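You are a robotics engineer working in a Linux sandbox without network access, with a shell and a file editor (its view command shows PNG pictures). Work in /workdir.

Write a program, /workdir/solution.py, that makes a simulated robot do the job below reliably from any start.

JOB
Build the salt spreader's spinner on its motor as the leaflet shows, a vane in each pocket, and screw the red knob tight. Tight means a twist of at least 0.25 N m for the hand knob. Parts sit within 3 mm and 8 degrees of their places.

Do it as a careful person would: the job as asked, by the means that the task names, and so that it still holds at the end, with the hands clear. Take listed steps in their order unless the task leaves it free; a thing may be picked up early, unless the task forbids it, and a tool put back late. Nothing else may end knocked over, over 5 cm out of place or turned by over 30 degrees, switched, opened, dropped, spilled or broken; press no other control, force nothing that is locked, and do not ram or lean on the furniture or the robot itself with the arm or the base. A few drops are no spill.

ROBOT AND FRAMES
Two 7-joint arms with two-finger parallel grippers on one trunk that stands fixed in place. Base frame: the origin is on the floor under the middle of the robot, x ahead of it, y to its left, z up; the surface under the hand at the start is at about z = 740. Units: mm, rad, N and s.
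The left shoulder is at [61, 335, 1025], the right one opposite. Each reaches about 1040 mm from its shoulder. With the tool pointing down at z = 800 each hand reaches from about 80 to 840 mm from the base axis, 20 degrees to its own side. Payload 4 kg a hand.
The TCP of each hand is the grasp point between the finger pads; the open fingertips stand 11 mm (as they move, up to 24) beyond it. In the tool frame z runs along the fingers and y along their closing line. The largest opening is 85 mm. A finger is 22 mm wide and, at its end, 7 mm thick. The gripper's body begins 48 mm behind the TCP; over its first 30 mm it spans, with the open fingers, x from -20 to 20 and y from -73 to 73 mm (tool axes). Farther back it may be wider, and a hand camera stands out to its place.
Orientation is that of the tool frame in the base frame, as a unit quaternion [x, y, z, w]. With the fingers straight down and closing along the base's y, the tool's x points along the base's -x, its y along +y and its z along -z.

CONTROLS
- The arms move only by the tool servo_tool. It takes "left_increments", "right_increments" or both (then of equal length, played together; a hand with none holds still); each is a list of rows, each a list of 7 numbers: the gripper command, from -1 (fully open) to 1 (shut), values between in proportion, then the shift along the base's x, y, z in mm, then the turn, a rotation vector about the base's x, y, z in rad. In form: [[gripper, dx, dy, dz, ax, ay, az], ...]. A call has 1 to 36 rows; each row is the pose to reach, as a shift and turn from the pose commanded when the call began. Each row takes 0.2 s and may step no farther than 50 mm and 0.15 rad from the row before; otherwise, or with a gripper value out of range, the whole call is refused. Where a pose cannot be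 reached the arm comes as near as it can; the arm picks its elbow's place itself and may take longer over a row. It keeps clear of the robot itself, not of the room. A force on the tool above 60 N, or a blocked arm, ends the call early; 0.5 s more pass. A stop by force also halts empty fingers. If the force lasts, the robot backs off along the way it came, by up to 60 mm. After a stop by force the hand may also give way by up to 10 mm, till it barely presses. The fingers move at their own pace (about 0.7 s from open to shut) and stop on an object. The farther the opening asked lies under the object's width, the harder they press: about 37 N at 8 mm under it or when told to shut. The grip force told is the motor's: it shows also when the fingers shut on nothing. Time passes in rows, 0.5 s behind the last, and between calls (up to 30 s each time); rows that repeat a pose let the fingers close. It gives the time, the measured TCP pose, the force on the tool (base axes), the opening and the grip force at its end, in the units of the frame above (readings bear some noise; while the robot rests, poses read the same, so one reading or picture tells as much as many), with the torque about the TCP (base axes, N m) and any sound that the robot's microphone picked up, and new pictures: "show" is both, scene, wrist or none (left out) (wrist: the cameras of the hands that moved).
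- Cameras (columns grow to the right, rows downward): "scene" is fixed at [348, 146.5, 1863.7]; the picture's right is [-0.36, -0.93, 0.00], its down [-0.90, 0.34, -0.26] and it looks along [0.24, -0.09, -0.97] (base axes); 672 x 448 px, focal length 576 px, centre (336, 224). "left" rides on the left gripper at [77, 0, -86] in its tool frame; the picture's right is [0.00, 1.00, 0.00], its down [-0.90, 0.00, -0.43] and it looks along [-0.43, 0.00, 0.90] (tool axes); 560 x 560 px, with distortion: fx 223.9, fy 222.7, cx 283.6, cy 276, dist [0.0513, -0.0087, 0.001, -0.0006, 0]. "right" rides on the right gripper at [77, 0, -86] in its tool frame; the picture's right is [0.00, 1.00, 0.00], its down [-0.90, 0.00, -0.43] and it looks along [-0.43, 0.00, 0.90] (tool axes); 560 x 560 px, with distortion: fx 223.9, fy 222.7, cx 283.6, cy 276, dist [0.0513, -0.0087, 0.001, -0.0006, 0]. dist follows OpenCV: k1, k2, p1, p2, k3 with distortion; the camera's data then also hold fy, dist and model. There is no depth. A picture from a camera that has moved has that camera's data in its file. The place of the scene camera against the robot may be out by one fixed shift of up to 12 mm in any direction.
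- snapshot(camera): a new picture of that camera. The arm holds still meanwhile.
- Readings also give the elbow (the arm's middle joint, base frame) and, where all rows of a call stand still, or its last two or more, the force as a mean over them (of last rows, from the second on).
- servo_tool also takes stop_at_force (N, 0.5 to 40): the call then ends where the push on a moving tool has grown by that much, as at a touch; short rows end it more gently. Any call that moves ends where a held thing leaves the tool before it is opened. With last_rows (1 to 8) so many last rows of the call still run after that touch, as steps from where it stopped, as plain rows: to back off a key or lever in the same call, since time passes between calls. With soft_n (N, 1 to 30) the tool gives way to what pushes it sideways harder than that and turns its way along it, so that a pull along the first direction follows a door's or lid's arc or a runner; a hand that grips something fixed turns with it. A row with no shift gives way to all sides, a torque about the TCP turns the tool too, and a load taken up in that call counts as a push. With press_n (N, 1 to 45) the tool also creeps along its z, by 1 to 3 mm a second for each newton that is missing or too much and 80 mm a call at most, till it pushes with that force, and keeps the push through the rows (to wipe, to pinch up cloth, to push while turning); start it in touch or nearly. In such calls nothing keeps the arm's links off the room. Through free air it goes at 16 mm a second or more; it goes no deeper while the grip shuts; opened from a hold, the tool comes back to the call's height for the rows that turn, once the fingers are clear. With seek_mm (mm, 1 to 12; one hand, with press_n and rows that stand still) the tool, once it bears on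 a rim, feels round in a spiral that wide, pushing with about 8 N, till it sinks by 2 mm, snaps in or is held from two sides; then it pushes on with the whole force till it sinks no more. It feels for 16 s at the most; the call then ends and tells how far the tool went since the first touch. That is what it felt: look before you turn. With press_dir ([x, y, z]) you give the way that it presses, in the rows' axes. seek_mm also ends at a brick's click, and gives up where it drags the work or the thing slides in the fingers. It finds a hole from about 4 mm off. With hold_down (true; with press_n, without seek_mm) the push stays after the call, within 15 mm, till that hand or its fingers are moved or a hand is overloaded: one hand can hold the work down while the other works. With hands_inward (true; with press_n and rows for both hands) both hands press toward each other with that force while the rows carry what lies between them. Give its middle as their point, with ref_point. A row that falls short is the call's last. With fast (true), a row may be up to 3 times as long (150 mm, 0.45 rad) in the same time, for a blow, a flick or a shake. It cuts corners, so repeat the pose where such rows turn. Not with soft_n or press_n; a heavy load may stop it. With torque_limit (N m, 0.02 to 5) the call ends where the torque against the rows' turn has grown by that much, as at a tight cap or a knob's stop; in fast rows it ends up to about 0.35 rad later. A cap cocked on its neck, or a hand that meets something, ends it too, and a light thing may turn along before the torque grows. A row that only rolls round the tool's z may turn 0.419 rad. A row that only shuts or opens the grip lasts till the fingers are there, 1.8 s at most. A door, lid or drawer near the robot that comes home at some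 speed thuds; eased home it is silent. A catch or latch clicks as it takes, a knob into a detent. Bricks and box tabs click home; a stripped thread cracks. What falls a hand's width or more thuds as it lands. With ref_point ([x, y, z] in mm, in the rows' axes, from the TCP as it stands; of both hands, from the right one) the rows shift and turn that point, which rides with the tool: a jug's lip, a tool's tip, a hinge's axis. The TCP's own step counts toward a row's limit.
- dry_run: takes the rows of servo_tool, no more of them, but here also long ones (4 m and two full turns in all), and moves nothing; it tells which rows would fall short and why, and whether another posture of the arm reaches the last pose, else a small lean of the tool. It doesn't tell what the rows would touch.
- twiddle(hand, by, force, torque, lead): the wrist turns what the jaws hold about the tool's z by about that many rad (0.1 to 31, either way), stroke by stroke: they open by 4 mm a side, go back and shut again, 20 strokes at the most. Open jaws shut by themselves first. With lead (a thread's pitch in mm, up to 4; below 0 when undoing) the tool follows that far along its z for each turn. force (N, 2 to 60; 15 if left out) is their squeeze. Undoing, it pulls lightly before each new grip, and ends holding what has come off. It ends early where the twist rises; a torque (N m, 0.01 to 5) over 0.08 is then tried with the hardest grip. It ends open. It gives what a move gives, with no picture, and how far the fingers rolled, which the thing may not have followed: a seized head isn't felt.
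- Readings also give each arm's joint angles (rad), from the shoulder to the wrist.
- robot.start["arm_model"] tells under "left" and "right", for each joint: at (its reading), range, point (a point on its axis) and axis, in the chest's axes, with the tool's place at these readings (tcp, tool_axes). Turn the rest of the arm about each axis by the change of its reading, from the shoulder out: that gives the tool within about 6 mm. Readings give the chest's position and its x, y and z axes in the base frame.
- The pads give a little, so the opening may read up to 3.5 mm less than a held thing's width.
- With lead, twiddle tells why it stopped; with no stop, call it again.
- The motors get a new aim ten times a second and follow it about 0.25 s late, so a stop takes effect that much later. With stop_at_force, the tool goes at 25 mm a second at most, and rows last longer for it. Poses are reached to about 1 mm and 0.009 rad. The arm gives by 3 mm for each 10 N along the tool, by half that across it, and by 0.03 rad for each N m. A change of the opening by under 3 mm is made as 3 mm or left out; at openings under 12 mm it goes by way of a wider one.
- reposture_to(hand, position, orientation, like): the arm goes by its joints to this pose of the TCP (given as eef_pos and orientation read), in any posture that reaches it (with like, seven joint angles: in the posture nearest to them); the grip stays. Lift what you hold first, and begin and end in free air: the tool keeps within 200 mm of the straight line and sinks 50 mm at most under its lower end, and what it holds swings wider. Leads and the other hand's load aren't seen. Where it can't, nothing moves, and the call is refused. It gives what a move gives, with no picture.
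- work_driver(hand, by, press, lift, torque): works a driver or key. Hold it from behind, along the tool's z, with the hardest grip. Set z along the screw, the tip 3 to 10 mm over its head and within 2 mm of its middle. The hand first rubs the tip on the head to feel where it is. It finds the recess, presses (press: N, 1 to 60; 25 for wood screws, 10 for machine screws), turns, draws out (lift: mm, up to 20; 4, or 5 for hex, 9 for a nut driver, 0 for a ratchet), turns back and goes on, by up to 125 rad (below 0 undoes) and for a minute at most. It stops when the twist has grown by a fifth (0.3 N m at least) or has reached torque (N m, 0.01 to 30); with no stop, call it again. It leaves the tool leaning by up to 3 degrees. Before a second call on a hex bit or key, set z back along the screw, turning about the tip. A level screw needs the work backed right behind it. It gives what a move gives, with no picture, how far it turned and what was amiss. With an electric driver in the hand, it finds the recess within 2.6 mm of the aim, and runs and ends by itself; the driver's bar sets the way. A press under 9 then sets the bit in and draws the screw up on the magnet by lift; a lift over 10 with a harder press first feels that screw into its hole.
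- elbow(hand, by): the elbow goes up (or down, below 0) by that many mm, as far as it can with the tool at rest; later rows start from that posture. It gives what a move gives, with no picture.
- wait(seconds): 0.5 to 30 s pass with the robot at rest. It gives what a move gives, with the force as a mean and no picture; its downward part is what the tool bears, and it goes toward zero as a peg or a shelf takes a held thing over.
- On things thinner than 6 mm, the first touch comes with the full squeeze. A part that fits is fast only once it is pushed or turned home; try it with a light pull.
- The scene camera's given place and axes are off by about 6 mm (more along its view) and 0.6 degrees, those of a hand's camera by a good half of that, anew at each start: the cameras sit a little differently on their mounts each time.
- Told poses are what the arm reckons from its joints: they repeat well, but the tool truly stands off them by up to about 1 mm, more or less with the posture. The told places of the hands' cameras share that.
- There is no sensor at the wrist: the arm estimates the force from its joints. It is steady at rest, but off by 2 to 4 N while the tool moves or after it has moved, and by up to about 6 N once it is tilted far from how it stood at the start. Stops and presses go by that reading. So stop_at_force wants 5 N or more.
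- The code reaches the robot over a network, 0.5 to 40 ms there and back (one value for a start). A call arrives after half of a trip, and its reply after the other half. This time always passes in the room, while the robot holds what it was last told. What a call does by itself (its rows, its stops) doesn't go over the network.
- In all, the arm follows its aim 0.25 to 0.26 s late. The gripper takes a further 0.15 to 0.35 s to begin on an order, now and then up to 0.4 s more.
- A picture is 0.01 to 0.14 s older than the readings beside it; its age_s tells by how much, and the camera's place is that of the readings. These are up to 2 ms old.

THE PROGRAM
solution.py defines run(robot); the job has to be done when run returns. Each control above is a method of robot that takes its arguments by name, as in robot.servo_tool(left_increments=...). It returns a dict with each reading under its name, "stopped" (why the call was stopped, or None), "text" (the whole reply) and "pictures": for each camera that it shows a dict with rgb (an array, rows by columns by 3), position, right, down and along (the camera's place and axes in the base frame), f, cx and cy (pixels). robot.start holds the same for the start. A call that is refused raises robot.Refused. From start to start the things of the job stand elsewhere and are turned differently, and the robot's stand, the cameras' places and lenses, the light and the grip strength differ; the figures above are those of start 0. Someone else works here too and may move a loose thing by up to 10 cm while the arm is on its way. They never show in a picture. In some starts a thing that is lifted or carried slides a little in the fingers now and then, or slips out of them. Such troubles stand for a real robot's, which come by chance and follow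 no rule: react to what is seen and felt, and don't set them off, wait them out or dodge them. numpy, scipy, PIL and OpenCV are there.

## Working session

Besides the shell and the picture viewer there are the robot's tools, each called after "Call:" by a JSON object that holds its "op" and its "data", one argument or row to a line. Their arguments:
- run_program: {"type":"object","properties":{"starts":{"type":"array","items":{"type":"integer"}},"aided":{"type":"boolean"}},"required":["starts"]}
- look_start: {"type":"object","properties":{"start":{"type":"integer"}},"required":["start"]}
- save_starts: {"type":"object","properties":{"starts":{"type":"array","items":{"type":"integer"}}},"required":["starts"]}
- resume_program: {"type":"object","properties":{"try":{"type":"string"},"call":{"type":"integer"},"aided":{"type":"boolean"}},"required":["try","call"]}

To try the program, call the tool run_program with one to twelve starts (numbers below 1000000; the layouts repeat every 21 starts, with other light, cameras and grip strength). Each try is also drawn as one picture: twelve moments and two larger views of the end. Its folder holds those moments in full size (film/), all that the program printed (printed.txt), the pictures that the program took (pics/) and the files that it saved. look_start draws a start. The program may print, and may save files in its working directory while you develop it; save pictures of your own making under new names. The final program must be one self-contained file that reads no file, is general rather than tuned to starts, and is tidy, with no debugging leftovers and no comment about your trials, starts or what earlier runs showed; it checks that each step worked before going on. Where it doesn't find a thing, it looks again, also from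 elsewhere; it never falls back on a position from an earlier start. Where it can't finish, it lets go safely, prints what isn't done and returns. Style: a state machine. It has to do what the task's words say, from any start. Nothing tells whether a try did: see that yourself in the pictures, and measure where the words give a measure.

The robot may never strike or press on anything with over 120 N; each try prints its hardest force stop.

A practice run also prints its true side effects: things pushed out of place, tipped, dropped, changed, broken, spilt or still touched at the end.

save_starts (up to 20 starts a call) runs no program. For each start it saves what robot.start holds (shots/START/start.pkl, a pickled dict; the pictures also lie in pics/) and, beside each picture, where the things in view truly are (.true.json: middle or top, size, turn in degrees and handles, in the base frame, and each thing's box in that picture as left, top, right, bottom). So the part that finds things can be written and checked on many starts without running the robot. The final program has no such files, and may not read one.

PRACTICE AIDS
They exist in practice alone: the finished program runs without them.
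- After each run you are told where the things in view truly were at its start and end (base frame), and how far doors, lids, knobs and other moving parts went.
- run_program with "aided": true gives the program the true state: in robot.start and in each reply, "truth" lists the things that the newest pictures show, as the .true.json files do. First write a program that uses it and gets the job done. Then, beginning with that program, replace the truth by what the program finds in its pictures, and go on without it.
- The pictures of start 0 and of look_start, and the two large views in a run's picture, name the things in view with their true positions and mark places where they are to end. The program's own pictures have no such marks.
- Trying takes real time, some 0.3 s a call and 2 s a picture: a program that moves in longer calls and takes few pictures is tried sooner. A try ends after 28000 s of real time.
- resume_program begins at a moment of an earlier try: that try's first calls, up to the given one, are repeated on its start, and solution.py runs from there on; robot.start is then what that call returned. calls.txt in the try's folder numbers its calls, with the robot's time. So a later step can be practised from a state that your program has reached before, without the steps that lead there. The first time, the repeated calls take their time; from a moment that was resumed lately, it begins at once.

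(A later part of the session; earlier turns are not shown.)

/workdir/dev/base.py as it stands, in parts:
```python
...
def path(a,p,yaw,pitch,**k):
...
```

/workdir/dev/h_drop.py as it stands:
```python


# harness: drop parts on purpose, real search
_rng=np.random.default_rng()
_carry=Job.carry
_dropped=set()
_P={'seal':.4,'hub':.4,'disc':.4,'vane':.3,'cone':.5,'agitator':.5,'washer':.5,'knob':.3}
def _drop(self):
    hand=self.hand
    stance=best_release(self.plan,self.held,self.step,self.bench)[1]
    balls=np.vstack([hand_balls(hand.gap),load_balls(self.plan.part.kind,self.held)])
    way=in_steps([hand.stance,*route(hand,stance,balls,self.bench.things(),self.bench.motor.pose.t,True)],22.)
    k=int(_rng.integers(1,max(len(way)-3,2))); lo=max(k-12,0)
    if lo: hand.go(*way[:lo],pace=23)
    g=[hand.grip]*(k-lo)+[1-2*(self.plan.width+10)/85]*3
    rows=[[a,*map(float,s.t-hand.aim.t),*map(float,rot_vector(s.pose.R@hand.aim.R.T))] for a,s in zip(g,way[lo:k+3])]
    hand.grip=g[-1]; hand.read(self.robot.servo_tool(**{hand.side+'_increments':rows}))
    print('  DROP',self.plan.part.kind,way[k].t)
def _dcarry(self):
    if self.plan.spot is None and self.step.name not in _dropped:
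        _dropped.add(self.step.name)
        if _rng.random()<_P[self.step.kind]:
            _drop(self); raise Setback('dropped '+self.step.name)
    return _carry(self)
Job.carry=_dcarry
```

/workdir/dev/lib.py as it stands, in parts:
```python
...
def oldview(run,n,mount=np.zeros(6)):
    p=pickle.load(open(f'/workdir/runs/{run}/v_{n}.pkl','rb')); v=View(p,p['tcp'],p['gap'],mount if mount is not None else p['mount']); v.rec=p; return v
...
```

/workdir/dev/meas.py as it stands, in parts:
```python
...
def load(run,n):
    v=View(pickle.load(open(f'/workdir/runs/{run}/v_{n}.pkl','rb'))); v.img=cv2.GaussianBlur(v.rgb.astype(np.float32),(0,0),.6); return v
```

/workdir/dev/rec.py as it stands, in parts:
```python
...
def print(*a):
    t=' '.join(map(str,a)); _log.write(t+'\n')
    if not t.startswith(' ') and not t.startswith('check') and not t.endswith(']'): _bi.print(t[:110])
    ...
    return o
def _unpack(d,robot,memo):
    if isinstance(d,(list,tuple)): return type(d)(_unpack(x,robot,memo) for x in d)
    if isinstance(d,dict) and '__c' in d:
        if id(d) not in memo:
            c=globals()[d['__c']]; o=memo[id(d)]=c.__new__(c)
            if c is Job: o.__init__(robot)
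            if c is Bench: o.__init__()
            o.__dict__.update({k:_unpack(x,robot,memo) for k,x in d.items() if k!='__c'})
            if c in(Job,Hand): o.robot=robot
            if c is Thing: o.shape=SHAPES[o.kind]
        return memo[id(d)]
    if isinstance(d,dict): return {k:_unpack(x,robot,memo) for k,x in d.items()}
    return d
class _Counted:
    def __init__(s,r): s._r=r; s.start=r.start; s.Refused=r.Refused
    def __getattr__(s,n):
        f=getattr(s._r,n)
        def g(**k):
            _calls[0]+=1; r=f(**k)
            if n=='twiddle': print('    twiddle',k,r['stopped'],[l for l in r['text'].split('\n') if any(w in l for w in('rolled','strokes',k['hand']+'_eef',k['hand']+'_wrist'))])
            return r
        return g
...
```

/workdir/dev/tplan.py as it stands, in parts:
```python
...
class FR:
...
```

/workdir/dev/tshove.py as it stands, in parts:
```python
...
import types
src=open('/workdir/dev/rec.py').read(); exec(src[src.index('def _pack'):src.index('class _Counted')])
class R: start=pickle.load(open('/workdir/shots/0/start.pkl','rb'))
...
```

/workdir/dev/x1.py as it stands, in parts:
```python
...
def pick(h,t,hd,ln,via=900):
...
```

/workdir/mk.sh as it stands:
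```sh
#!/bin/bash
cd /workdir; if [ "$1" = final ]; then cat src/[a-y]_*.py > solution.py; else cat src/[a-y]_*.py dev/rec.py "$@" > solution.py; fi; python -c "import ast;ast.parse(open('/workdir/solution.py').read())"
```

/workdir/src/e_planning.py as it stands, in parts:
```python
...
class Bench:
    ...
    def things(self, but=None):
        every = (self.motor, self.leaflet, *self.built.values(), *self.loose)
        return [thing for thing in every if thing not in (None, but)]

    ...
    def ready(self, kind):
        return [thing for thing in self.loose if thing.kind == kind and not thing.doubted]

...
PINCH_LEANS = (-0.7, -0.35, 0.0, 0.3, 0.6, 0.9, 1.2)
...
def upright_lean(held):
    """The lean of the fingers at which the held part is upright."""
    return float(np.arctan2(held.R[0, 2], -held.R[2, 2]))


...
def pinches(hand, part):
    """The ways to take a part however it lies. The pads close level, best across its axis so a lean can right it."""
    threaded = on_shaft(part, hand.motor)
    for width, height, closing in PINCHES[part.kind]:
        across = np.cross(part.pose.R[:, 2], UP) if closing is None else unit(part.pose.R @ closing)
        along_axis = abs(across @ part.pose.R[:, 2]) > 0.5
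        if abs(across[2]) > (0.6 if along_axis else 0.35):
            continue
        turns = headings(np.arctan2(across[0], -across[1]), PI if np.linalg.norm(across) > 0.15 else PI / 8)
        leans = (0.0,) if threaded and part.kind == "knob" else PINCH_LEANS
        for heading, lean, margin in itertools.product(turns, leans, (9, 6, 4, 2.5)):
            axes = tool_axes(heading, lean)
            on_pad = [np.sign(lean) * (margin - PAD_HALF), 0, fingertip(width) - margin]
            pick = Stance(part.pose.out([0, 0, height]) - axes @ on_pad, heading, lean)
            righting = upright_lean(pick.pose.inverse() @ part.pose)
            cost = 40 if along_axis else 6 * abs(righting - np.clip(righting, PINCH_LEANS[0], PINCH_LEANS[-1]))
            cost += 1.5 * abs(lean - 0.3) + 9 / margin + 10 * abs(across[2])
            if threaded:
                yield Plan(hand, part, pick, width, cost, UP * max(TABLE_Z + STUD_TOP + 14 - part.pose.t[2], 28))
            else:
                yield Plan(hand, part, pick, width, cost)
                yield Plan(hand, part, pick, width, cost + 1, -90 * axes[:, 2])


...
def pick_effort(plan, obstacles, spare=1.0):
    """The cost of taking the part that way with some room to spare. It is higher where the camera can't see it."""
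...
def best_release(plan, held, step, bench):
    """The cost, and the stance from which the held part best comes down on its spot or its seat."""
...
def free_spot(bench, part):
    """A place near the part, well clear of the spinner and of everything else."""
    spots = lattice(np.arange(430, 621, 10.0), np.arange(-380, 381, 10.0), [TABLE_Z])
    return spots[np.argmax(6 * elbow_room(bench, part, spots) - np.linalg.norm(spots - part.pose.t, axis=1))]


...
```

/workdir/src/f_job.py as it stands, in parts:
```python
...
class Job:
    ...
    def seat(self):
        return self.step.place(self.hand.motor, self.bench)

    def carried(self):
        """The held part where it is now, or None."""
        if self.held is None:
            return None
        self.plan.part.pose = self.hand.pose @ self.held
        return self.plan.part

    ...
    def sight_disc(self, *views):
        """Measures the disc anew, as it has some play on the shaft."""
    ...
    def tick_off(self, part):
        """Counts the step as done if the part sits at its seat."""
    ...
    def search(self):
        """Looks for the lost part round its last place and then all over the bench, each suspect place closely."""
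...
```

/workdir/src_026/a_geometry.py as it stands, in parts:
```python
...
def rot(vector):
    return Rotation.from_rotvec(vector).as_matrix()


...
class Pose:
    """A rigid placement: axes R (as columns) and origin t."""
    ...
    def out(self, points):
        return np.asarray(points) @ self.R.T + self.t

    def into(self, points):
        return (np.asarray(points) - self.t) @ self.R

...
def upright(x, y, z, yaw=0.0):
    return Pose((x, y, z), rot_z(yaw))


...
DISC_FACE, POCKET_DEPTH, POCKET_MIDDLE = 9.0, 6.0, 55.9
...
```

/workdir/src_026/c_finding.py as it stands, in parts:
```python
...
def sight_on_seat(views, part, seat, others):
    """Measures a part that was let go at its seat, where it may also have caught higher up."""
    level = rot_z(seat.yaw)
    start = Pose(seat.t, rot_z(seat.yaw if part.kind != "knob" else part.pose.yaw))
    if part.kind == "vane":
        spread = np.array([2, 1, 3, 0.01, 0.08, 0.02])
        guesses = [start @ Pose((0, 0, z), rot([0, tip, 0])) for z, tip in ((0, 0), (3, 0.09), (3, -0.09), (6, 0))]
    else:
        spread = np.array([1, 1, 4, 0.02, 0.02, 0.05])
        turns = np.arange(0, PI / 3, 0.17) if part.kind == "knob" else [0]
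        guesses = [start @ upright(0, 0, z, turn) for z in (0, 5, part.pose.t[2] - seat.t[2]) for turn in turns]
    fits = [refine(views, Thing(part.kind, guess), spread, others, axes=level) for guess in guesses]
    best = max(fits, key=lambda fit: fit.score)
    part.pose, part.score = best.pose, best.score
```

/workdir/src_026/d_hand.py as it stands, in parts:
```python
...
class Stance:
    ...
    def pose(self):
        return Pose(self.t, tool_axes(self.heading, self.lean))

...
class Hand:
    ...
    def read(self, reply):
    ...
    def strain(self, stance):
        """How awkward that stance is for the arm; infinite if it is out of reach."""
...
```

```bash
cd /workdir; ./mk.sh dev/h_drop.py
```

```text
(no output)
```

Call:
{"op": "run_program", "data": {
  "starts": [64,65,66,67],
  "aided": true
}}

```text
start 64: the program ran to its end; ended at 1357 s after 562 calls; force stops 0; side effects: none; picture: runs/037_start64/film.png
truly, at the start (base frame, mm): shaft seal middle [587.0, -216.0, 745.0], turned -75.0 degrees; drive hub middle [464.0, -206.0, 750.0], turned -112.0 degrees; spinner disc middle [550.0, 256.0, 752.0], turned -90.0 degrees; spinner vane middle [553.0, -76.0, 754.0], turned -6.0 degrees; spinner vane middle [622.0, -163.0, 754.0], turned 1.0 degrees; spinner vane middle [700.0, -241.0, 754.0], turned 20.0 degrees; spinner vane middle [596.0, -327.0, 754.0], turned -8.0 degrees; clamp cone middle [440.0, -290.0, 757.0], turned -78.0 degrees; salt agitator middle [753.0, -153.0, 749.0], turned -66.0 degrees; thrust washer middle [825.0, -244.0, 744.0], turned -86.0 degrees; hand knob middle [473.0, 47.0, 755.0], turned -67.0 degrees
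truly, at the end (base frame, mm): spinner disc middle [660.0, 0.0, 827.0], turned -90.0 degrees; spinner vane middle [660.0, -56.0, 832.0], turned -90.0 degrees; spinner vane middle [716.0, 0.0, 832.0], turned 0.0 degrees; spinner vane middle [604.0, 0.0, 832.0], turned 1.0 degrees; spinner vane middle [660.0, 56.0, 832.0], turned 90.0 degrees; clamp cone middle [660.0, 0.0, 841.0], turned -117.0 degrees; salt agitator middle [660.0, 0.0, 867.0], turned -92.0 degrees; thrust washer middle [660.0, 0.0, 880.0], turned -90.0 degrees; hand knob middle [660.0, 0.0, 899.0], turned -128.0 degrees
CHECK: the seal does not sit
found seal [660.  -1. 871.] t13 s0.90.
found seal [ 541. -260.  745.] t0 s0.99.
CARRY: dropped hub
found hub [ 578. -103.  750.] t0 s0.93.
CARRY: dropped vane 2
found vane [ 687. -149.  755.] t1 s0.82.
CARRY: dropped vane 3
found vane [582. -50. 754.] t5 s0.71.
APPROACH: the left hand did not get through: out of reach
found vane [582. -49. 755.] t5 s0.76.
GRASP: the vane is not between the fingers
found vane [582. -51. 755.] t0 s0.70.
CARRY: dropped vane 4
found vane [ 626. -261.  754.] t2 s0.81.
CARRY: dropped cone
found cone [ 535. -137.  758.] t0 s0.97.
The spinner is built and its knob is tight.

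start 65: the program ran to its end; ended at 1518 s after 755 calls; force stops 0; side effects: none; picture: runs/037_start65/film.png
truly, at the start (base frame, mm): shaft seal middle [566.0, -213.0, 745.0], turned -76.0 degrees; drive hub middle [450.0, -115.0, 750.0], turned -51.0 degrees; spinner disc middle [624.0, 315.0, 752.0], turned -57.0 degrees; spinner vane middle [711.0, -89.0, 754.0], turned 30.0 degrees; spinner vane middle [648.0, -217.0, 754.0], turned -21.0 degrees; spinner vane middle [749.0, -137.0, 754.0], turned 4.0 degrees; spinner vane middle [601.0, -332.0, 754.0], turned 19.0 degrees; clamp cone middle [489.0, -300.0, 757.0], turned -67.0 degrees; salt agitator middle [764.0, -227.0, 749.0], turned -48.0 degrees; thrust washer middle [877.0, -272.0, 744.0], turned -94.0 degrees; hand knob middle [581.0, -1.0, 755.0], turned -91.0 degrees
truly, at the end (base frame, mm): spinner disc middle [660.0, -1.0, 827.0], turned -90.0 degrees; spinner vane middle [620.0, -160.0, 754.0], turned 150.0 degrees; spinner vane middle [648.0, -217.0, 754.0], turned -21.0 degrees; spinner vane middle [595.0, -279.0, 747.0], turned -149.0 degrees; spinner vane middle [601.0, -332.0, 754.0], turned 19.0 degrees; clamp cone middle [489.0, -300.0, 757.0], turned -67.0 degrees; salt agitator middle [764.0, -227.0, 749.0], turned -48.0 degrees; thrust washer middle [877.0, -272.0, 744.0], turned -94.0 degrees; hand knob middle [430.0, 291.0, 755.0], turned -38.0 degrees
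CHECK: the seal does not sit
found seal [663.  -0. 878.] t34 s0.87.
found seal [440. 299. 745.] t1 s0.96.
CARRY: dropped vane 1
found vane [ 652. -115.  747.] t97 s0.80.
found vane [ 610. -253.  747.] t96 s0.65.
found vane [ 599. -252.  747.] t95 s0.68.
found vane [ 596. -280.  747.] t92 s0.69.
found vane [ 599. -279.  747.] t97 s0.72.
found vane [ 596. -280.  746.] t98 s0.81.
found vane [ 594. -281.  747.] t97 s0.76.
found vane [ 595. -280.  747.] t93 s0.80.
found vane [ 597. -280.  747.] t92 s0.74.
found vane [ 593. -279.  747.] t94 s0.79.
found vane [ 594. -281.  747.] t93 s0.78.
found vane [ 594. -281.  747.] t93 s0.79.
found vane [ 595. -281.  747.] t93 s0.80.
found vane [ 594. -280.  747.] t93 s0.78.
found vane [ 596. -280.  747.] t94 s0.71.
found vane [ 594. -278.  747.] t93 s0.78.
found vane [ 595. -279.  747.] t92 s0.78.
found vane [ 595. -279.  747.] t93 s0.81.
found vane [ 595. -278.  747.] t93 s0.81.
Not done: vane 1, vane 2, vane 3, vane 4, cone, agitator, washer, knob

start 66: the program ran to its end; ended at 1222 s after 497 calls; force stops 0; side effects: none; picture: runs/037_start66/film.png
truly, at the start (base frame, mm): shaft seal middle [573.0, -167.0, 745.0], turned -98.0 degrees; drive hub middle [426.0, -163.0, 750.0], turned -50.0 degrees; spinner disc middle [596.0, 310.0, 752.0], turned -61.0 degrees; spinner vane middle [676.0, -139.0, 754.0], turned -15.0 degrees; spinner vane middle [666.0, -202.0, 754.0], turned -6.0 degrees; spinner vane middle [744.0, -244.0, 754.0], turned 1.0 degrees; spinner vane middle [646.0, -297.0, 754.0], turned -12.0 degrees; clamp cone middle [532.0, -246.0, 757.0], turned -116.0 degrees; salt agitator middle [761.0, -150.0, 749.0], turned -81.0 degrees; thrust washer middle [735.0, -349.0, 744.0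], turned -115.0 degrees; hand knob middle [494.0, 71.0, 755.0], turned -100.0 degrees
truly, at the end (base frame, mm): spinner disc middle [660.0, 0.0, 827.0], turned -90.0 degrees; spinner vane middle [605.0, 1.0, 832.0], turned 180.0 degrees; spinner vane middle [717.0, 0.0, 832.0], turned 0.0 degrees; spinner vane middle [660.0, 56.0, 832.0], turned 90.0 degrees; spinner vane middle [661.0, -56.0, 832.0], turned 90.0 degrees; clamp cone middle [660.0, 0.0, 841.0], turned -168.0 degrees; salt agitator middle [660.0, 0.0, 867.0], turned -90.0 degrees; thrust washer middle [660.0, 0.0, 880.0], turned -146.0 degrees; hand knob middle [660.0, 0.0, 899.0], turned -162.0 degrees
CARRY: dropped hub
found hub [567. -56. 751.] t1 s0.91.
CARRY: dropped disc
found disc [636. 164. 752.] t0 s0.89.
CARRY: dropped vane 3
found vane [ 609. -108.  755.] t2 s0.85.
GRASP: the vane is not between the fingers
found vane [ 609. -108.  755.] t3 s0.85.
CARRY: dropped cone
found cone [ 596. -145.  758.] t0 s0.97.
CARRY: dropped agitator
found agitator [ 741. -120.  750.] t0 s0.74.
CARRY: dropped washer
found washer [ 712. -233.  744.] t0 s1.00.
The spinner is built and its knob is tight.

start 67: the program ran to its end; ended at 1033 s after 416 calls; force stops 0; side effects: none; picture: runs/037_start67/film.png
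truly, at the start (base frame, mm): shaft seal middle [476.0, -28.0, 745.0], turned -119.0 degrees; drive hub middle [561.0, -227.0, 750.0], turned -65.0 degrees; spinner disc middle [579.0, 303.0, 752.0], turned -70.0 degrees; spinner vane middle [564.0, -38.0, 754.0], turned -1.0 degrees; spinner vane middle [772.0, -241.0, 754.0], turned -18.0 degrees; spinner vane middle [659.0, -184.0, 754.0], turned 28.0 degrees; spinner vane middle [593.0, -288.0, 754.0], turned -3.0 degrees; clamp cone middle [556.0, -370.0, 757.0], turned -59.0 degrees; salt agitator middle [652.0, -88.0, 749.0], turned -94.0 degrees; thrust washer middle [693.0, -273.0, 744.0], turned -85.0 degrees; hand knob middle [545.0, 97.0, 755.0], turned -54.0 degrees
truly, at the end (base frame, mm): spinner disc middle [660.0, 0.0, 827.0], turned -91.0 degrees; spinner vane middle [660.0, -56.0, 832.0], turned -91.0 degrees; spinner vane middle [604.0, 1.0, 832.0], turned -1.0 degrees; spinner vane middle [717.0, -1.0, 832.0], turned -1.0 degrees; spinner vane middle [661.0, 56.0, 832.0], turned 89.0 degrees; clamp cone middle [661.0, 0.0, 841.0], turned -60.0 degrees; salt agitator middle [660.0, -1.0, 867.0], turned -89.0 degrees; thrust washer middle [661.0, -1.0, 880.0], turned -87.0 degrees; hand knob middle [660.0, 0.0, 899.0], turned 150.0 degrees
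GRASP: the vane is not between the fingers
found vane [564. -38. 753.] t1 s0.66.
GRASP: the vane is not between the fingers
found vane [563. -38. 754.] t2 s0.70.
CARRY: dropped knob
found knob [604.  34. 840.] t1 s0.79.
found knob [431. 290. 756.] t0 s0.85.
The spinner is built and its knob is tight.
```

```bash
cd /workdir; echo "--- 036"; grep -A14 "ON RIM vane 4" runs/036_start116/log.txt | cut -c1-200; echo "--- 65"; grep -E "^  plan|^found|^[A-Z_]+:" runs/037_start65/log.txt | sed -n 8,60p | cut -c1-170; echo; n=$(grep -n "found vane \[ 596. -280.  747.\] t92" runs/037_start65/log.txt | cut -d: -f1); sed -n "$n,$((n+32))p" runs/037_start65/log.txt | cut -c1-200
```

```text
--- 036
  ON RIM vane 4
CHECK @799 [vane 4]
    r t=1878 n=2 [659.1 -56.6 859.4] h=1.56 l=0.05 err=[-0.1  0.  -0.1] F=[-1.2 -1.   4.1] gap=24.8 sq=0.1 tq=-0.01 j=[ 0.51 -0.3   1.3   1.29]  
    r t=1880 n=5 [658.9 -56.  904.4] h=1.56 l=0.05 err=[-0.2  0.6  0. ] F=[-0.8 -0.2  3. ] gap=24.8 sq=0.1 tq=-0.16 j=[ 0.51 -0.29  1.4   1.27]  
    look 205 true [657.0, -54.0, 838.0] yaw 89.0 tilt 0 | mine [658.82 -56.47 837.63] -90.8 tilt 0.2
    r t=1883 n=14 [628.7 -55.9 917.7] h=3.14 l=-0.30 err=[-0.15  0.57 -0.06] F=[ 0.1 -1.3  2.1] gap=24.8 sq=0.0 tq=-0.08 j=[0.55 0.15 0.87 2.54]  
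    look 206 true [657.0, -54.0, 838.0] yaw 89.0 tilt 0 | mine [658.82 -56.47 837.63] -90.8 tilt 0.2
CHOOSE @804 []
FINISH @804 []
    r t=1887 n=12 [ 369.5 -399.9 1009.7] h=2.40 l=0.11 err=[-0.5  0.1 -0.3] F=[-0.8  0.1  2.8] gap=24.8 sq=0.1 tq=-0.23 j=[-0.04 -0.09  1.26  2.74]  
The spinner is built and its knob is tight.
--- 65
  plan right knob [580.31  -2.04 740.  ] h=0.12 l=0.30 cost=6.3 w=39 away=[ 0.  0. 55.] spot=[430. 290. 740.]
  plan right vane [ 752.31 -142.04  740.  ] h=0.08 l=0.30 cost=1.1 w=11.4 away=[ 0.  0. 55.] spot=[ 590. -270.  740.]
  plan right vane [711.13 -90.6  740.  ] h=-1.03 l=0.30 cost=2.9 w=47.4 away=[ 0.  0. 55.] spot=[ 620. -160.  740.]
  plan left disc [623.14 315.04 740.  ] h=-0.79 l=0.47 cost=0.0 w=35.6 away=[ 0.  0. 55.] spot=None
  plan right vane [ 589.53 -269.38  740.  ] h=1.05 l=0.20 cost=1.9 w=11.4 away=[ 0.  0. 55.] spot=None
CARRY: dropped vane 1
found vane [ 652. -115.  747.] t97 s0.80.
  plan right vane [ 653.74 -129.06  748.86] h=1.70 l=0.30 cost=14.2 w=47.4 away=[  3.42 -26.38  85.98] spot=[ 610. -270.  740.]
found vane [ 610. -253.  747.] t96 s0.65.
  plan right vane [ 610.04 -266.88  748.75] h=1.60 l=0.30 cost=9.1 w=47.4 away=[ 0.  0. 55.] spot=[ 600. -270.  740.]
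found vane [ 599. -252.  747.] t95 s0.68.
  plan right vane [ 599.67 -266.09  748.37] h=-1.55 l=0.00 cost=9.3 w=47.4 away=[ 0.  0. 55.] spot=[ 590. -270.  740.]
found vane [ 596. -280.  747.] t92 s0.69.
  plan right vane [ 588.81 -268.58  747.71] h=2.14 l=0.00 cost=8.0 w=47.4 away=[ 0.  0. 55.] spot=[ 590. -270.  740.]
found vane [ 599. -279.  747.] t97 s0.72.
  plan right vane [ 591.34 -267.43  748.33] h=2.12 l=0.00 cost=9.4 w=47.4 away=[ 0.  0. 55.] spot=[ 590. -270.  740.]
found vane [ 596. -280.  746.] t98 s0.81.
  plan right vane [ 589.38 -268.43  748.29] h=2.10 l=0.00 cost=9.4 w=47.4 away=[ 0.  0. 55.] spot=[ 590. -270.  740.]
found vane [ 594. -281.  747.] t97 s0.76.
  plan right vane [ 587.8  -268.95  748.3 ] h=2.07 l=0.00 cost=9.3 w=47.4 away=[ 0.  0. 55.] spot=[ 590. -270.  740.]
found vane [ 595. -280.  747.] t93 s0.80.
  plan right vane [ 588.41 -267.73  747.94] h=2.08 l=0.00 cost=8.1 w=47.4 away=[ 0.  0. 55.] spot=[ 590. -270.  740.]
found vane [ 597. -280.  747.] t92 s0.74.
  plan right vane [ 589.01 -268.37  747.56] h=2.14 l=0.00 cost=8.1 w=47.4 away=[ 0.  0. 55.] spot=[ 590. -270.  740.]
found vane [ 593. -279.  747.] t94 s0.79.
  plan right vane [ 586.21 -266.85  748.14] h=2.08 l=0.00 cost=8.2 w=47.4 away=[ 0.  0. 55.] spot=[ 590. -270.  740.]
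found vane [ 594. -281.  747.] t93 s0.78.
  plan right vane [ 587.68 -269.24  748.03] h=2.07 l=0.00 cost=8.2 w=47.4 away=[ 0.  0. 55.] spot=[ 590. -270.  740.]
found vane [ 594. -281.  747.] t93 s0.79.
  plan right vane [ 587.8 -268.4  748. ] h=2.06 l=0.00 cost=8.1 w=47.4 away=[ 0.  0. 55.] spot=[ 590. -270.  740.]
found vane [ 595. -281.  747.] t93 s0.80.
  plan right vane [ 587.97 -268.5   747.9 ] h=2.09 l=0.00 cost=8.1 w=47.4 away=[ 0.  0. 55.] spot=[ 590. -270.  740.]
found vane [ 594. -280.  747.] t93 s0.78.
  plan right vane [ 587.51 -267.3   747.9 ] h=2.06 l=0.00 cost=8.1 w=47.4 away=[ 0.  0. 55.] spot=[ 590. -270.  740.]
found vane [ 596. -280.  747.] t94 s0.71.
  plan right vane [ 588.74 -267.55  748.39] h=2.10 l=0.00 cost=8.3 w=47.4 away=[ 0.  0. 55.] spot=[ 590. -270.  740.]
found vane [ 594. -278.  747.] t93 s0.78.
  plan right vane [ 587.35 -266.12  747.79] h=2.07 l=0.00 cost=8.1 w=47.4 away=[ 0.  0. 55.] spot=[ 590. -270.  740.]
found vane [ 595. -279.  747.] t92 s0.78.
  plan right vane [ 587.6  -266.78  747.63] h=2.10 l=0.00 cost=8.1 w=47.4 away=[ 0.  0. 55.] spot=[ 590. -270.  740.]
found vane [ 595. -279.  747.] t93 s0.81.
  plan right vane [ 588.15 -266.8   748.12] h=2.10 l=0.00 cost=8.2 w=47.4 away=[ 0.  0. 55.] spot=[ 590. -270.  740.]
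found vane [ 595. -278.  747.] t93 s0.81.

found vane [ 596. -280.  747.] t92 s0.69.
  cpu 12.1
CHOOSE @319 [vane 1]
  plan right vane [ 588.81 -268.58  747.71] h=2.14 l=0.00 cost=8.0 w=47.4 away=[ 0.  0. 55.] spot=[ 590. -270.  740.]
APPROACH @319 [vane 1]
    r t=669 n=2 [ 574.5 -222.2  823.1] h=2.09 l=-0.60 err=[-0.02  0.01  0.39] F=[ 0.6  1.2 -0.9] gap=60.8 sq=0.0 tq=-0.19 j=[0.61 0.73 0.85 1.02]  
    r t=670 n=6 [ 598.8 -285.1  818. ] h=2.14 l=-0.00 err=[-0.2 -0.5  0.4] F=[ 1.7 -0.8 -1.4] gap=60.8 sq=0.1 tq=-0.06 j=[-0.11  0.31  0.92  1.82]  
    look 94 true [596.0, -280.0, 747.0] yaw -148.0 tilt 93 | mine [ 596.32 -280.39  747.32] 32.4 tilt 91.6
GRASP @322 [vane 1]
    r t=672 n=3 [ 598.7 -285.1  801.6] h=2.14 l=-0.00 err=[-0.3 -0.5  0.5] F=[ 1.3 -0.8 -0.3] gap=60.8 sq=0.2 tq=-0.11 j=[-0.11  0.32  0.88  1.81]  
    r t=674 n=9 [ 598.8 -284.3  762.6] h=2.14 l=-0.00 err=[-0.2  0.3 -0. ] F=[ 1.3 -0.6 -1.3] gap=60.8 sq=0.2 tq=0.01 j=[-0.09  0.34  0.8   1.79] {'stop_at_force': 10} 
    r t=676 n=2 [ 598.7 -284.3  762.7] h=2.14 l=-0.00 err=[-0.3  0.3  0.1] F=[ 1.3 -0.6 -1.2] gap=49.2 sq=29.4 tq=0.01 j=[-0.09  0.34  0.8   1.79]  
    r t=678 n=6 [ 598.8 -284.4  818. ] h=2.14 l=-0.00 err=[-0.2  0.2  0.4] F=[ 1.   0.1 -2. ] gap=49.2 sq=29.7 tq=-0.04 j=[-0.1   0.29  0.93  1.83]  
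CARRY @326 [vane 1]
    r t=680 n=7 [ 592.6 -274.   823.6] h=2.10 l=-0.70 err=[ 0.3  -0.01 -0.29] F=[ 0.1 -0.3 -1.2] gap=49.2 sq=30.1 tq=-0.14 j=[0.62 0.82 0.78 0.98]  
SET_DOWN @327 [vane 1]
    r t=680 n=2 [ 592.4 -273.9  808.9] h=2.10 l=-0.69 err=[0.09 0.08 0.01] F=[-0.4 -0.4 -1.5] gap=49.2 sq=29.5 tq=0.0 j=[0.62 0.83 0.75 0.95]  
    r t=683 n=12 [ 592.7 -274.2  768.9] h=2.10 l=-0.69 err=[ 0.39 -0.22  0.51] F=[ 0.3  0.2 -0.2] gap=49.2 sq=29.8 tq=-0.04 j=[0.63 0.86 0.68 0.88] {'stop_at_force': 8} 
    r t=685 n=2 [ 592.7 -274.2  768.9] h=2.10 l=-0.69 err=[ 0.39 -0.22  0.51] F=[ 0.2  0.3 -0.5] gap=60.8 sq=0.1 tq=-0.04 j=[0.63 0.86 0.68 0.88]  
    r t=686 n=2 [ 592.7 -274.2  768.9] h=2.10 l=-0.69 err=[ 0.39 -0.22  0.51] F=[ 0.2  0.4 -0.6] gap=84.8 sq=0.2 tq=-0.04 j=[0.63 0.86 0.68 0.88]  
    r t=688 n=5 [ 592.8 -274.   823.9] h=2.10 l=-0.69 err=[0.1 0.2 0. ] F=[ 0.1 -0.7 -0.6] gap=84.8 sq=0.1 tq=-0.05 j=[0.62 0.81 0.77 0.99]  
SEARCH @332 [vane 1]
    r t=690 n=10 [ 491.2 -280.4  916.5] h=3.14 l=-0.30 err=[-0.17 -0.77  0.48] F=[ 1.2 -0.4 -1. ] gap=84.8 sq=0.0 tq=-0.13 j=[-0.49  0.65  0.62  2.4 ]  
    look 95 [([620.0, -160.0, 754.0], 150.0, 0), ([598.0, -279.0, 747.0], -148.0, 93)]
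    r t=694 n=14 [ 596.2 -132.3  878.1] h=1.57 l=-0.60 err=[ 0.33 -0.09  0.15] F=[ 1.3 -1.4 -0.3] gap=84.8 sq=0.0 tq=-0.09 j=[0.6  0.5  1.58 0.87]  
    look 96 [([620.0, -160.0, 754.0], 150.0, 0), ([598.0, -279.0, 747.0], -148.0, 93)]
    r t=696 n=11 [ 579.9 -307.1  944.9] h=1.05 l=0.44 err=[-0.27 -0.27  0.53] F=[ 1.2 -0.8 -1.9] gap=84.8 sq=0.0 tq=-0.03 j=[-0.46 -0.28  0.84  1.36]  
    look 97 [([620.0, -160.0, 754.0], 150.0, 0), ([598.0, -279.0, 747.0], -148.0, 93)]
    r t=702 n=24 [ 596.2 -427.3  878.4] h=-1.57 l=-0.60 err=[ 0.33 -0.25  0.45] F=[ 2.  -2.4  0.7] gap=84.8 sq=0.0 tq=0.15 j=[-0.35 -0.71  1.46 -0.8 ]  
    look 98 [([620.0, -160.0, 754.0], 150.0, 0), ([598.0, -279.0, 747.0], -148.0, 93)]
    r t=708 n=6 [ 635.3 -327.8  822.8] h=-1.05 l=-0.60 err=[-0.18 -0.01  0.09] F=[ 1.8 -3.  -0.8] gap=84.8 sq=0.2 tq=0.07 j=[-0.17 -0.57  1.66 -0.69]  
    look 99 [([620.0, -160.0, 754.0], 150.0, 0), ([648.0, -217.0, 754.0], -21.0, 0), ([598.0, -279.0, 747.0], -148.0, 93)]
    r t=711 n=14 [ 636.3 -256.1  837.4] h=0.52 l=-0.30 err=[-0.52  0.53 -0.08] F=[ 2.  -0.5 -0.9] gap=84.8 sq=0.0 tq=-0.08 j=[ 0.24 -0.04  1.54  0.4 ]  
```

```bash
cd /workdir; ./mk.sh final; cd dev; cat > tjob.py <<'E'
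from tplan import *
_src=open('/workdir/dev/rec.py').read(); exec(_src[_src.index('def _unpack'):_src.index('class _Counted')])
def job(path):
    name,d=pickle.load(open(glob.glob(f'/workdir/runs/{path}*.pkl')[0],'rb')); return _unpack(d,FR(0),{})
E
cat > t65.py <<'E'
from tjob import *
J=job('037_start65/job_319_choose'); B=J.bench
part=[p for p in B.ready('vane') if not p.on_table][0]; print(part.middle,part.pose.R[:,2],[(t.kind,t.pose.t[:2].round()) for t in B.loose])
spot=free_spot(B,part); print(spot)
rows={}
for h in J.hands:
  for p in pinches(h,part):
    if p.width!=47.4: continue
    p.spot=spot; c0=p.cost; e=pick_effort(p,B.things(part)); r=best_release(p,p.held,J.step,B)[0]
    k=(h.side,round(p.pick.heading,1),p.pick.lean,round(upright_lean(p.held),2))
    rows[k]=min(rows.get(k,(np.inf,np.inf)),(c0+e+r/2,c0,e,r,h.strain(p.pick)))
for k,v in rows.items():
    if len(v)>2 and v[4]<np.inf: print(k,np.round(v,1))
E
python t65.py
```

```text
[ 596.32 -280.39  747.32] [ 0.54 -0.84 -0.03] [('washer', array([ 876., -272.])), ('agitator', array([ 766., -226.])), ('vane', array([ 649., -212.])), ('vane', array([ 601., -329.])), ('cone', array([ 488., -298.])), ('knob', array([430., 290.])), ('vane', array([ 620., -154.])), ('vane', array([ 589., -269.]))]
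[ 590. -270.  740.]
('right', np.float64(-1.0), -0.7, 0.9) [11.1  5.1  5.6  0.9  0.8]
('right', np.float64(-1.0), -0.35, 1.25) [inf 2.3 inf 4.9 0.8]
('right', np.float64(-1.0), 0.0, 1.6) [9.4 5.1 0.8 7.1 0.8]
('right', np.float64(-1.0), 0.3, 1.9) [11.2  6.4  0.9  7.6  0.8]
('right', np.float64(-1.0), 0.6, 2.2) [14.2  8.7  0.8  9.4  0.8]
('right', np.float64(-1.0), 0.9, 2.5) [20.7 12.3  2.6 11.6  0.8]
('right', np.float64(-1.0), 1.2, 2.8) [ inf 11.9  inf  inf  0.8]
('right', np.float64(2.1), -0.7, -2.3) [14.  13.3  0.4  0.4  0.4]
('right', np.float64(2.1), -0.35, -1.95) [11.5 10.7  0.5  0.4  0.4]
('right', np.float64(2.1), 0.0, -1.6) [8.  7.3 0.4 0.4 0.4]
('right', np.float64(2.1), 0.3, -1.3) [inf 4.6 inf 0.4 0.4]
('right', np.float64(2.1), 0.6, -1.0) [inf 3.2 inf 0.4 0.4]
('right', np.float64(2.1), 0.9, -0.7) [inf 1.9 inf 0.5 1.1]
('left', np.float64(-1.0), 0.3, 1.9) [inf 5.2 inf 6.7 8.4]
('left', np.float64(-1.0), 0.6, 2.2) [10.   8.7  0.   2.5  0. ]
('left', np.float64(-1.0), 0.9, 2.5) [20.6 12.3  5.8  5.   4. ]
('left', np.float64(-1.0), 1.2, 2.8) [ inf 11.9  inf  inf  4. ]
```

```bash
cd /workdir/dev; cat > tcheck.py <<'E'
from tjob import *
import re,os
def checks(run):
    L=open(f'/workdir/runs/{run}/log.txt').read().split('\n')
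    for i,l in enumerate(L):
        m=re.match(r'CHECK @(\d+) \[vane',l)
        if m:
            blk=[]
            for x in L[i+1:i+14]:
                if re.match(r'[A-Z_]+ @',x): break
                blk.append(x)
            looks=[x for x in blk if x.startswith('    look')]
            if len(looks)==2: yield int(m[1]),[int(x.split()[1]) for x in looks],(re.search(r'true (.*?) \|',looks[1]) or [0,''])[1],not any('not sit' in x for x in blk)
def one(a):
    run,(call,looks,true,ok)=a
    J=job(f'{run}/job_{call:03d}_check'); part=J.carried(); J.held=None; J.bench.loose.append(part)
    views=[oldview(run,f'{n:03d}',None) for n in looks]
    J.sight_disc(*views); sight_on_seat(views,part,J.seat,J.bench.things(part)); seat=J.seat
    e=seat.into(part.pose.out([[-34,0,0],[34,0,0]])); return run,call,true,ok,J.tick_off(part),e[:,1:].round(1).ravel(),round(part.score,2)
if __name__=='__main__':
    from multiprocessing import Pool
    runs=[os.path.basename(r) for p in sys.argv[1:] for r in sorted(glob.glob('/workdir/runs/'+p))]
    R=Pool(os.cpu_count()).map(one,[(r,c) for r in runs for c in checks(r)])
    for r in R:
        if not r[4] or r[3]!=r[4] or (r[2] and ' 832.0]' not in r[2]) or max(r[5][[1,3]])>2.4: print(*r)
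    print(len(R),'checks,',sum(r[4] for r in R),'accepted')
E
nproc; time python tcheck.py '024_*' '03[2-7]_*'
```

```text
2
024_start116 141  False False [1.  0.6 0.8 4.6] 0.67
032_start109 154 [666.0, 56.0, 830.0] yaw 90.0 tilt 67 False False [-2.1  1.8 -2.1  1.4] 0.5
032_start109 312 [604.0, 5.0, 830.0] yaw 180.0 tilt 67 False False [-2.1  8.7 -1.8 13.3] 0.52
032_start109 459 [664.0, -54.0, 838.0] yaw 90.0 tilt 0 False False [1.  7.9 2.7 8.6] 0.64
033_start116 137 [717.0, 0.0, 835.0] yaw 1.0 tilt 5 False False [0.9 0.8 1.1 5.2] 0.79
033_start116 237 [656.0, 55.0, 830.0] yaw 89.0 tilt 67 False False [1.4 3.6 0.9 1.4] 0.44
033_start116 403 [604.0, -4.0, 830.0] yaw -2.0 tilt 67 False False [0.7 1.8 0.3 3.3] 0.53
033_start116 559 [666.0, -56.0, 830.0] yaw 90.0 tilt 67 False False [1.7 1.8 2.  1. ] 0.47
036_start116 137 [717.0, 0.0, 835.0] yaw 1.0 tilt 5 False False [0.8 1.2 1.2 5. ] 0.81
036_start116 243 [716.0, 0.0, 832.0] yaw 0.0 tilt 0 True True [ 0.3  2.5 -0.2 -1.7] 0.82
036_start116 297 [664.0, 57.0, 838.0] yaw 89.0 tilt 0 False False [-1.5  7.7 -1.9  7.9] 0.74
036_start116 634 [605.0, 5.0, 830.0] yaw 0.0 tilt 67 False False [-1.   1.6 -1.5  3.4] 0.44
036_start116 799 [657.0, -54.0, 838.0] yaw 89.0 tilt 0 True True [0.7 0.3 0.5 3.4] 0.59
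91 checks, 80 accepted
real	0m22.384s
user	0m40.908s
sys	0m0.883s
```

```bash
cd /workdir; python - <<'E'
def sub(f,a,b):
    s=open('src/'+f).read(); assert s.count(a)==1,(f,a,s.count(a)); open('src/'+f,'w').write(s.replace(a,b))
sub('c_finding.py','''        guesses = [start @ Pose((0, 0, z), rot([0, tip, 0])) for z, tip in ((0, 0), (3, 0.09), (3, -0.09), (6, 0))]
''','''        guesses = [start @ Pose((0, 0, z), rot([0, tip, 0])) for z, tip in ((0, 0), (3, 0.09), (3, -0.09))]
        guesses += [start @ upright(0, aside, POCKET_DEPTH) for aside in (-2.5, 0, 2.5)]
''')
sub('e_planning.py','''            cost = 40 if along_axis else 6 * abs(righting - np.clip(righting, PINCH_LEANS[0], PINCH_LEANS[-1]))
''','''            tilt_left = abs(righting - np.clip(righting, PINCH_LEANS[0], PINCH_LEANS[-1]))
            cost = 50 if along_axis else 6 * tilt_left + 12 * (tilt_left > 0.35)      # it may fall over again
''')
E
cd dev; python tcheck.py '024_*' '03[2-7]_*'; cd ..; n=$(grep -n "ON RIM vane 2" runs/036_start116/log.txt | cut -d: -f1); tail -n +$n runs/036_start116/log.txt | grep -E "^  plan|^found|^[A-Z_]+:|look .* true|^SET_DOWN" | head -52 | cut -c1-150
```

```text
024_start116 141  False False [1.  0.6 0.8 4.6] 0.67
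032_start109 154 [666.0, 56.0, 830.0] yaw 90.0 tilt 67 False False [-2.1  1.8 -2.1  1.4] 0.5
032_start109 312 [604.0, 5.0, 830.0] yaw 180.0 tilt 67 False False [-2.1  8.7 -1.8 13.3] 0.52
032_start109 459 [664.0, -54.0, 838.0] yaw 90.0 tilt 0 False False [1.  7.9 2.7 8.6] 0.64
033_start116 137 [717.0, 0.0, 835.0] yaw 1.0 tilt 5 False False [ 0.9 -0.7  1.2  6.2] 0.81
033_start116 237 [656.0, 55.0, 830.0] yaw 89.0 tilt 67 False False [1.2 2.8 1.1 3. ] 0.48
033_start116 403 [604.0, -4.0, 830.0] yaw -2.0 tilt 67 False False [0.7 1.8 0.3 3.3] 0.53
033_start116 559 [666.0, -56.0, 830.0] yaw 90.0 tilt 67 False False [1.8 7.1 2.1 6.9] 0.54
036_start116 137 [717.0, 0.0, 835.0] yaw 1.0 tilt 5 False False [ 0.8 -0.5  1.3  6.2] 0.85
036_start116 297 [664.0, 57.0, 838.0] yaw 89.0 tilt 0 False False [-1.5  7.7 -1.9  7.9] 0.74
036_start116 634 [605.0, 5.0, 830.0] yaw 0.0 tilt 67 False False [-1.   1.6 -1.5  3.4] 0.53
036_start116 799 [657.0, -54.0, 838.0] yaw 89.0 tilt 0 True False [-2.9  6.8 -4.1  7.1] 0.73
91 checks, 79 accepted
    look 49 true [664.0, 57.0, 838.0] yaw 89.0 tilt 0 | mine [665.83  55.39 837.48] -90.9 tilt 0.3
    look 50 true [664.0, 57.0, 838.0] yaw 89.0 tilt 0 | mine [665.83  55.39 837.48] -90.9 tilt 0.3
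CHECK: the vane does not sit
found vane [666.  57. 838.] t178 s0.60.
  plan left vane [666.49  57.19 852.06] h=1.54 l=-0.70 cost=18.1 w=11.4 away=[ 0.  0. 55.] spot=[570. 380. 740.]
    look 59 true [664.0, 57.0, 838.0] yaw 89.0 tilt 0 | mine [666.04  57.13 838.06] 88.5 tilt 178.1
SET_DOWN @333 [vane 2]
found vane [567. 384. 753.] t178 s0.74.
  plan left vane [566.66 383.67 767.43] h=-1.01 l=-0.35 cost=17.3 w=11.4 away=[ 0.  0. 55.] spot=[560. 380. 740.]
    look 68 true [567.0, 383.0, 754.0] yaw 122.0 tilt 180 | mine [567.01 383.88 753.44] 122.0 tilt 178.3
SET_DOWN @366 [vane 2]
found vane [649. 198. 754.] t0 s0.71.
found vane [586. 334. 753.] t178 s0.75.
  plan left vane [586.08 334.23 767.39] h=-1.04 l=-0.35 cost=17.4 w=11.4 away=[ 0.  0. 55.] spot=[560. 380. 740.]
    look 81 true [586.0, 334.0, 754.0] yaw 121.0 tilt 180 | mine [586.41 334.47 753.4 ] 120.4 tilt 178.3
SET_DOWN @405 [vane 2]
found vane [650. 197. 754.] t3 s0.73.
found vane [583. 339. 753.] t178 s0.76.
  plan left vane [582.82 338.63 767.27] h=-1.06 l=-0.35 cost=17.5 w=11.4 away=[ 0.  0. 55.] spot=[560. 380. 740.]
    look 94 true [583.0, 339.0, 754.0] yaw 119.0 tilt 180 | mine [583.29 338.95 753.28] 119.5 tilt 177.7
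SET_DOWN @446 [vane 2]
found vane [587. 333. 754.] t178 s0.78.
  plan left vane [586.3  333.14 767.57] h=-1.06 l=-0.35 cost=17.3 w=11.4 away=[ 0.  0. 55.] spot=[560. 380. 740.]
    look 103 true [586.0, 333.0, 754.0] yaw 120.0 tilt 180 | mine [586.66 333.35 753.58] 119.5 tilt 178.3
SET_DOWN @478 [vane 2]
found vane [650. 198. 755.] t2 s0.77.
found vane [585. 340. 754.] t174 s0.79.
  plan left vane [583.28 339.73 767.44] h=-1.05 l=0.10 cost=1.9 w=0.0 away=[ 0.  0. 55.] spot=None
found vane [547. 408. 754.] t175 s0.79.
  plan left vane [545.75 407.38 767.54] h=-1.05 l=0.60 cost=2.9 w=0.0 away=[ 0.  0. 55.] spot=None
found vane [589. 408. 753.] t179 s0.78.
  plan left vane [588.89 407.95 767.29] h=-1.05 l=-0.70 cost=16.4 w=11.4 away=[ 0.  0. 55.] spot=[570. 380. 740.]
SET_DOWN @565 [vane 2]
found vane [563. 391. 754.] t3 s0.73.
found vane [649. 198. 755.] t2 s0.72.
  plan left vane [562.88 391.66 740.  ] h=-1.05 l=0.20 cost=6.5 w=11.4 away=[ 0.  0. 55.] spot=None
    look 145 true [563.0, 391.0, 754.0] yaw -60.0 tilt 0 | mine [562.88 391.66 754.  ] 119.9 tilt 0.0
    look 146 true [563.0, 391.0, 754.0] yaw -60.0 tilt 0 | mine [563.02 391.38 754.  ] 119.8 tilt 0.0
    look 147 true [661.0, 53.0, 853.0] yaw -91.0 tilt 0 | mine [660.98  54.3  854.79] 88.7 tilt 0.3
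    look 148 true [661.0, 56.0, 832.0] yaw -91.0 tilt 0 | mine [661.26  56.09 833.36] 88.9 tilt 0.4
    look 149 true [661.0, 56.0, 832.0] yaw -91.0 tilt 0 | mine [661.26  56.09 833.36] 88.9 tilt 0.4
  plan left vane [649.82 197.84 740.  ] h=-1.12 l=0.20 cost=1.5 w=11.4 away=[ 0.  0. 55.] spot=None
    look 150 true [649.0, 198.0, 754.0] yaw -64.0 tilt 0 | mine [649.82 197.84 754.  ] 116.0 tilt 0.0
    look 151 true [649.0, 198.0, 754.0] yaw -64.0 tilt 0 | mine [649.3  198.16 754.  ] 116.1 tilt 0.0
    look 152 true [604.0, 0.0, 853.0] yaw -1.0 tilt 0 | mine [603.47   0.41 853.5 ] 179.2 tilt 0.2
    look 153 true [605.0, 5.0, 830.0] yaw 0.0 tilt 67 | mine [604.25  -3.5  838.11] 179.2 tilt 0.3
    look 154 true [605.0, 5.0, 830.0] yaw 0.0 tilt 67 | mine [604.25  -3.5  838.11] 179.2 tilt 0.3
CHECK: the vane does not sit
found vane [605.   6. 828.] t58 s0.66.
CHOOSE: no way to get at the vane
found vane [605.   6. 828.] t59 s0.65.
CHOOSE: no way to get at the vane
```

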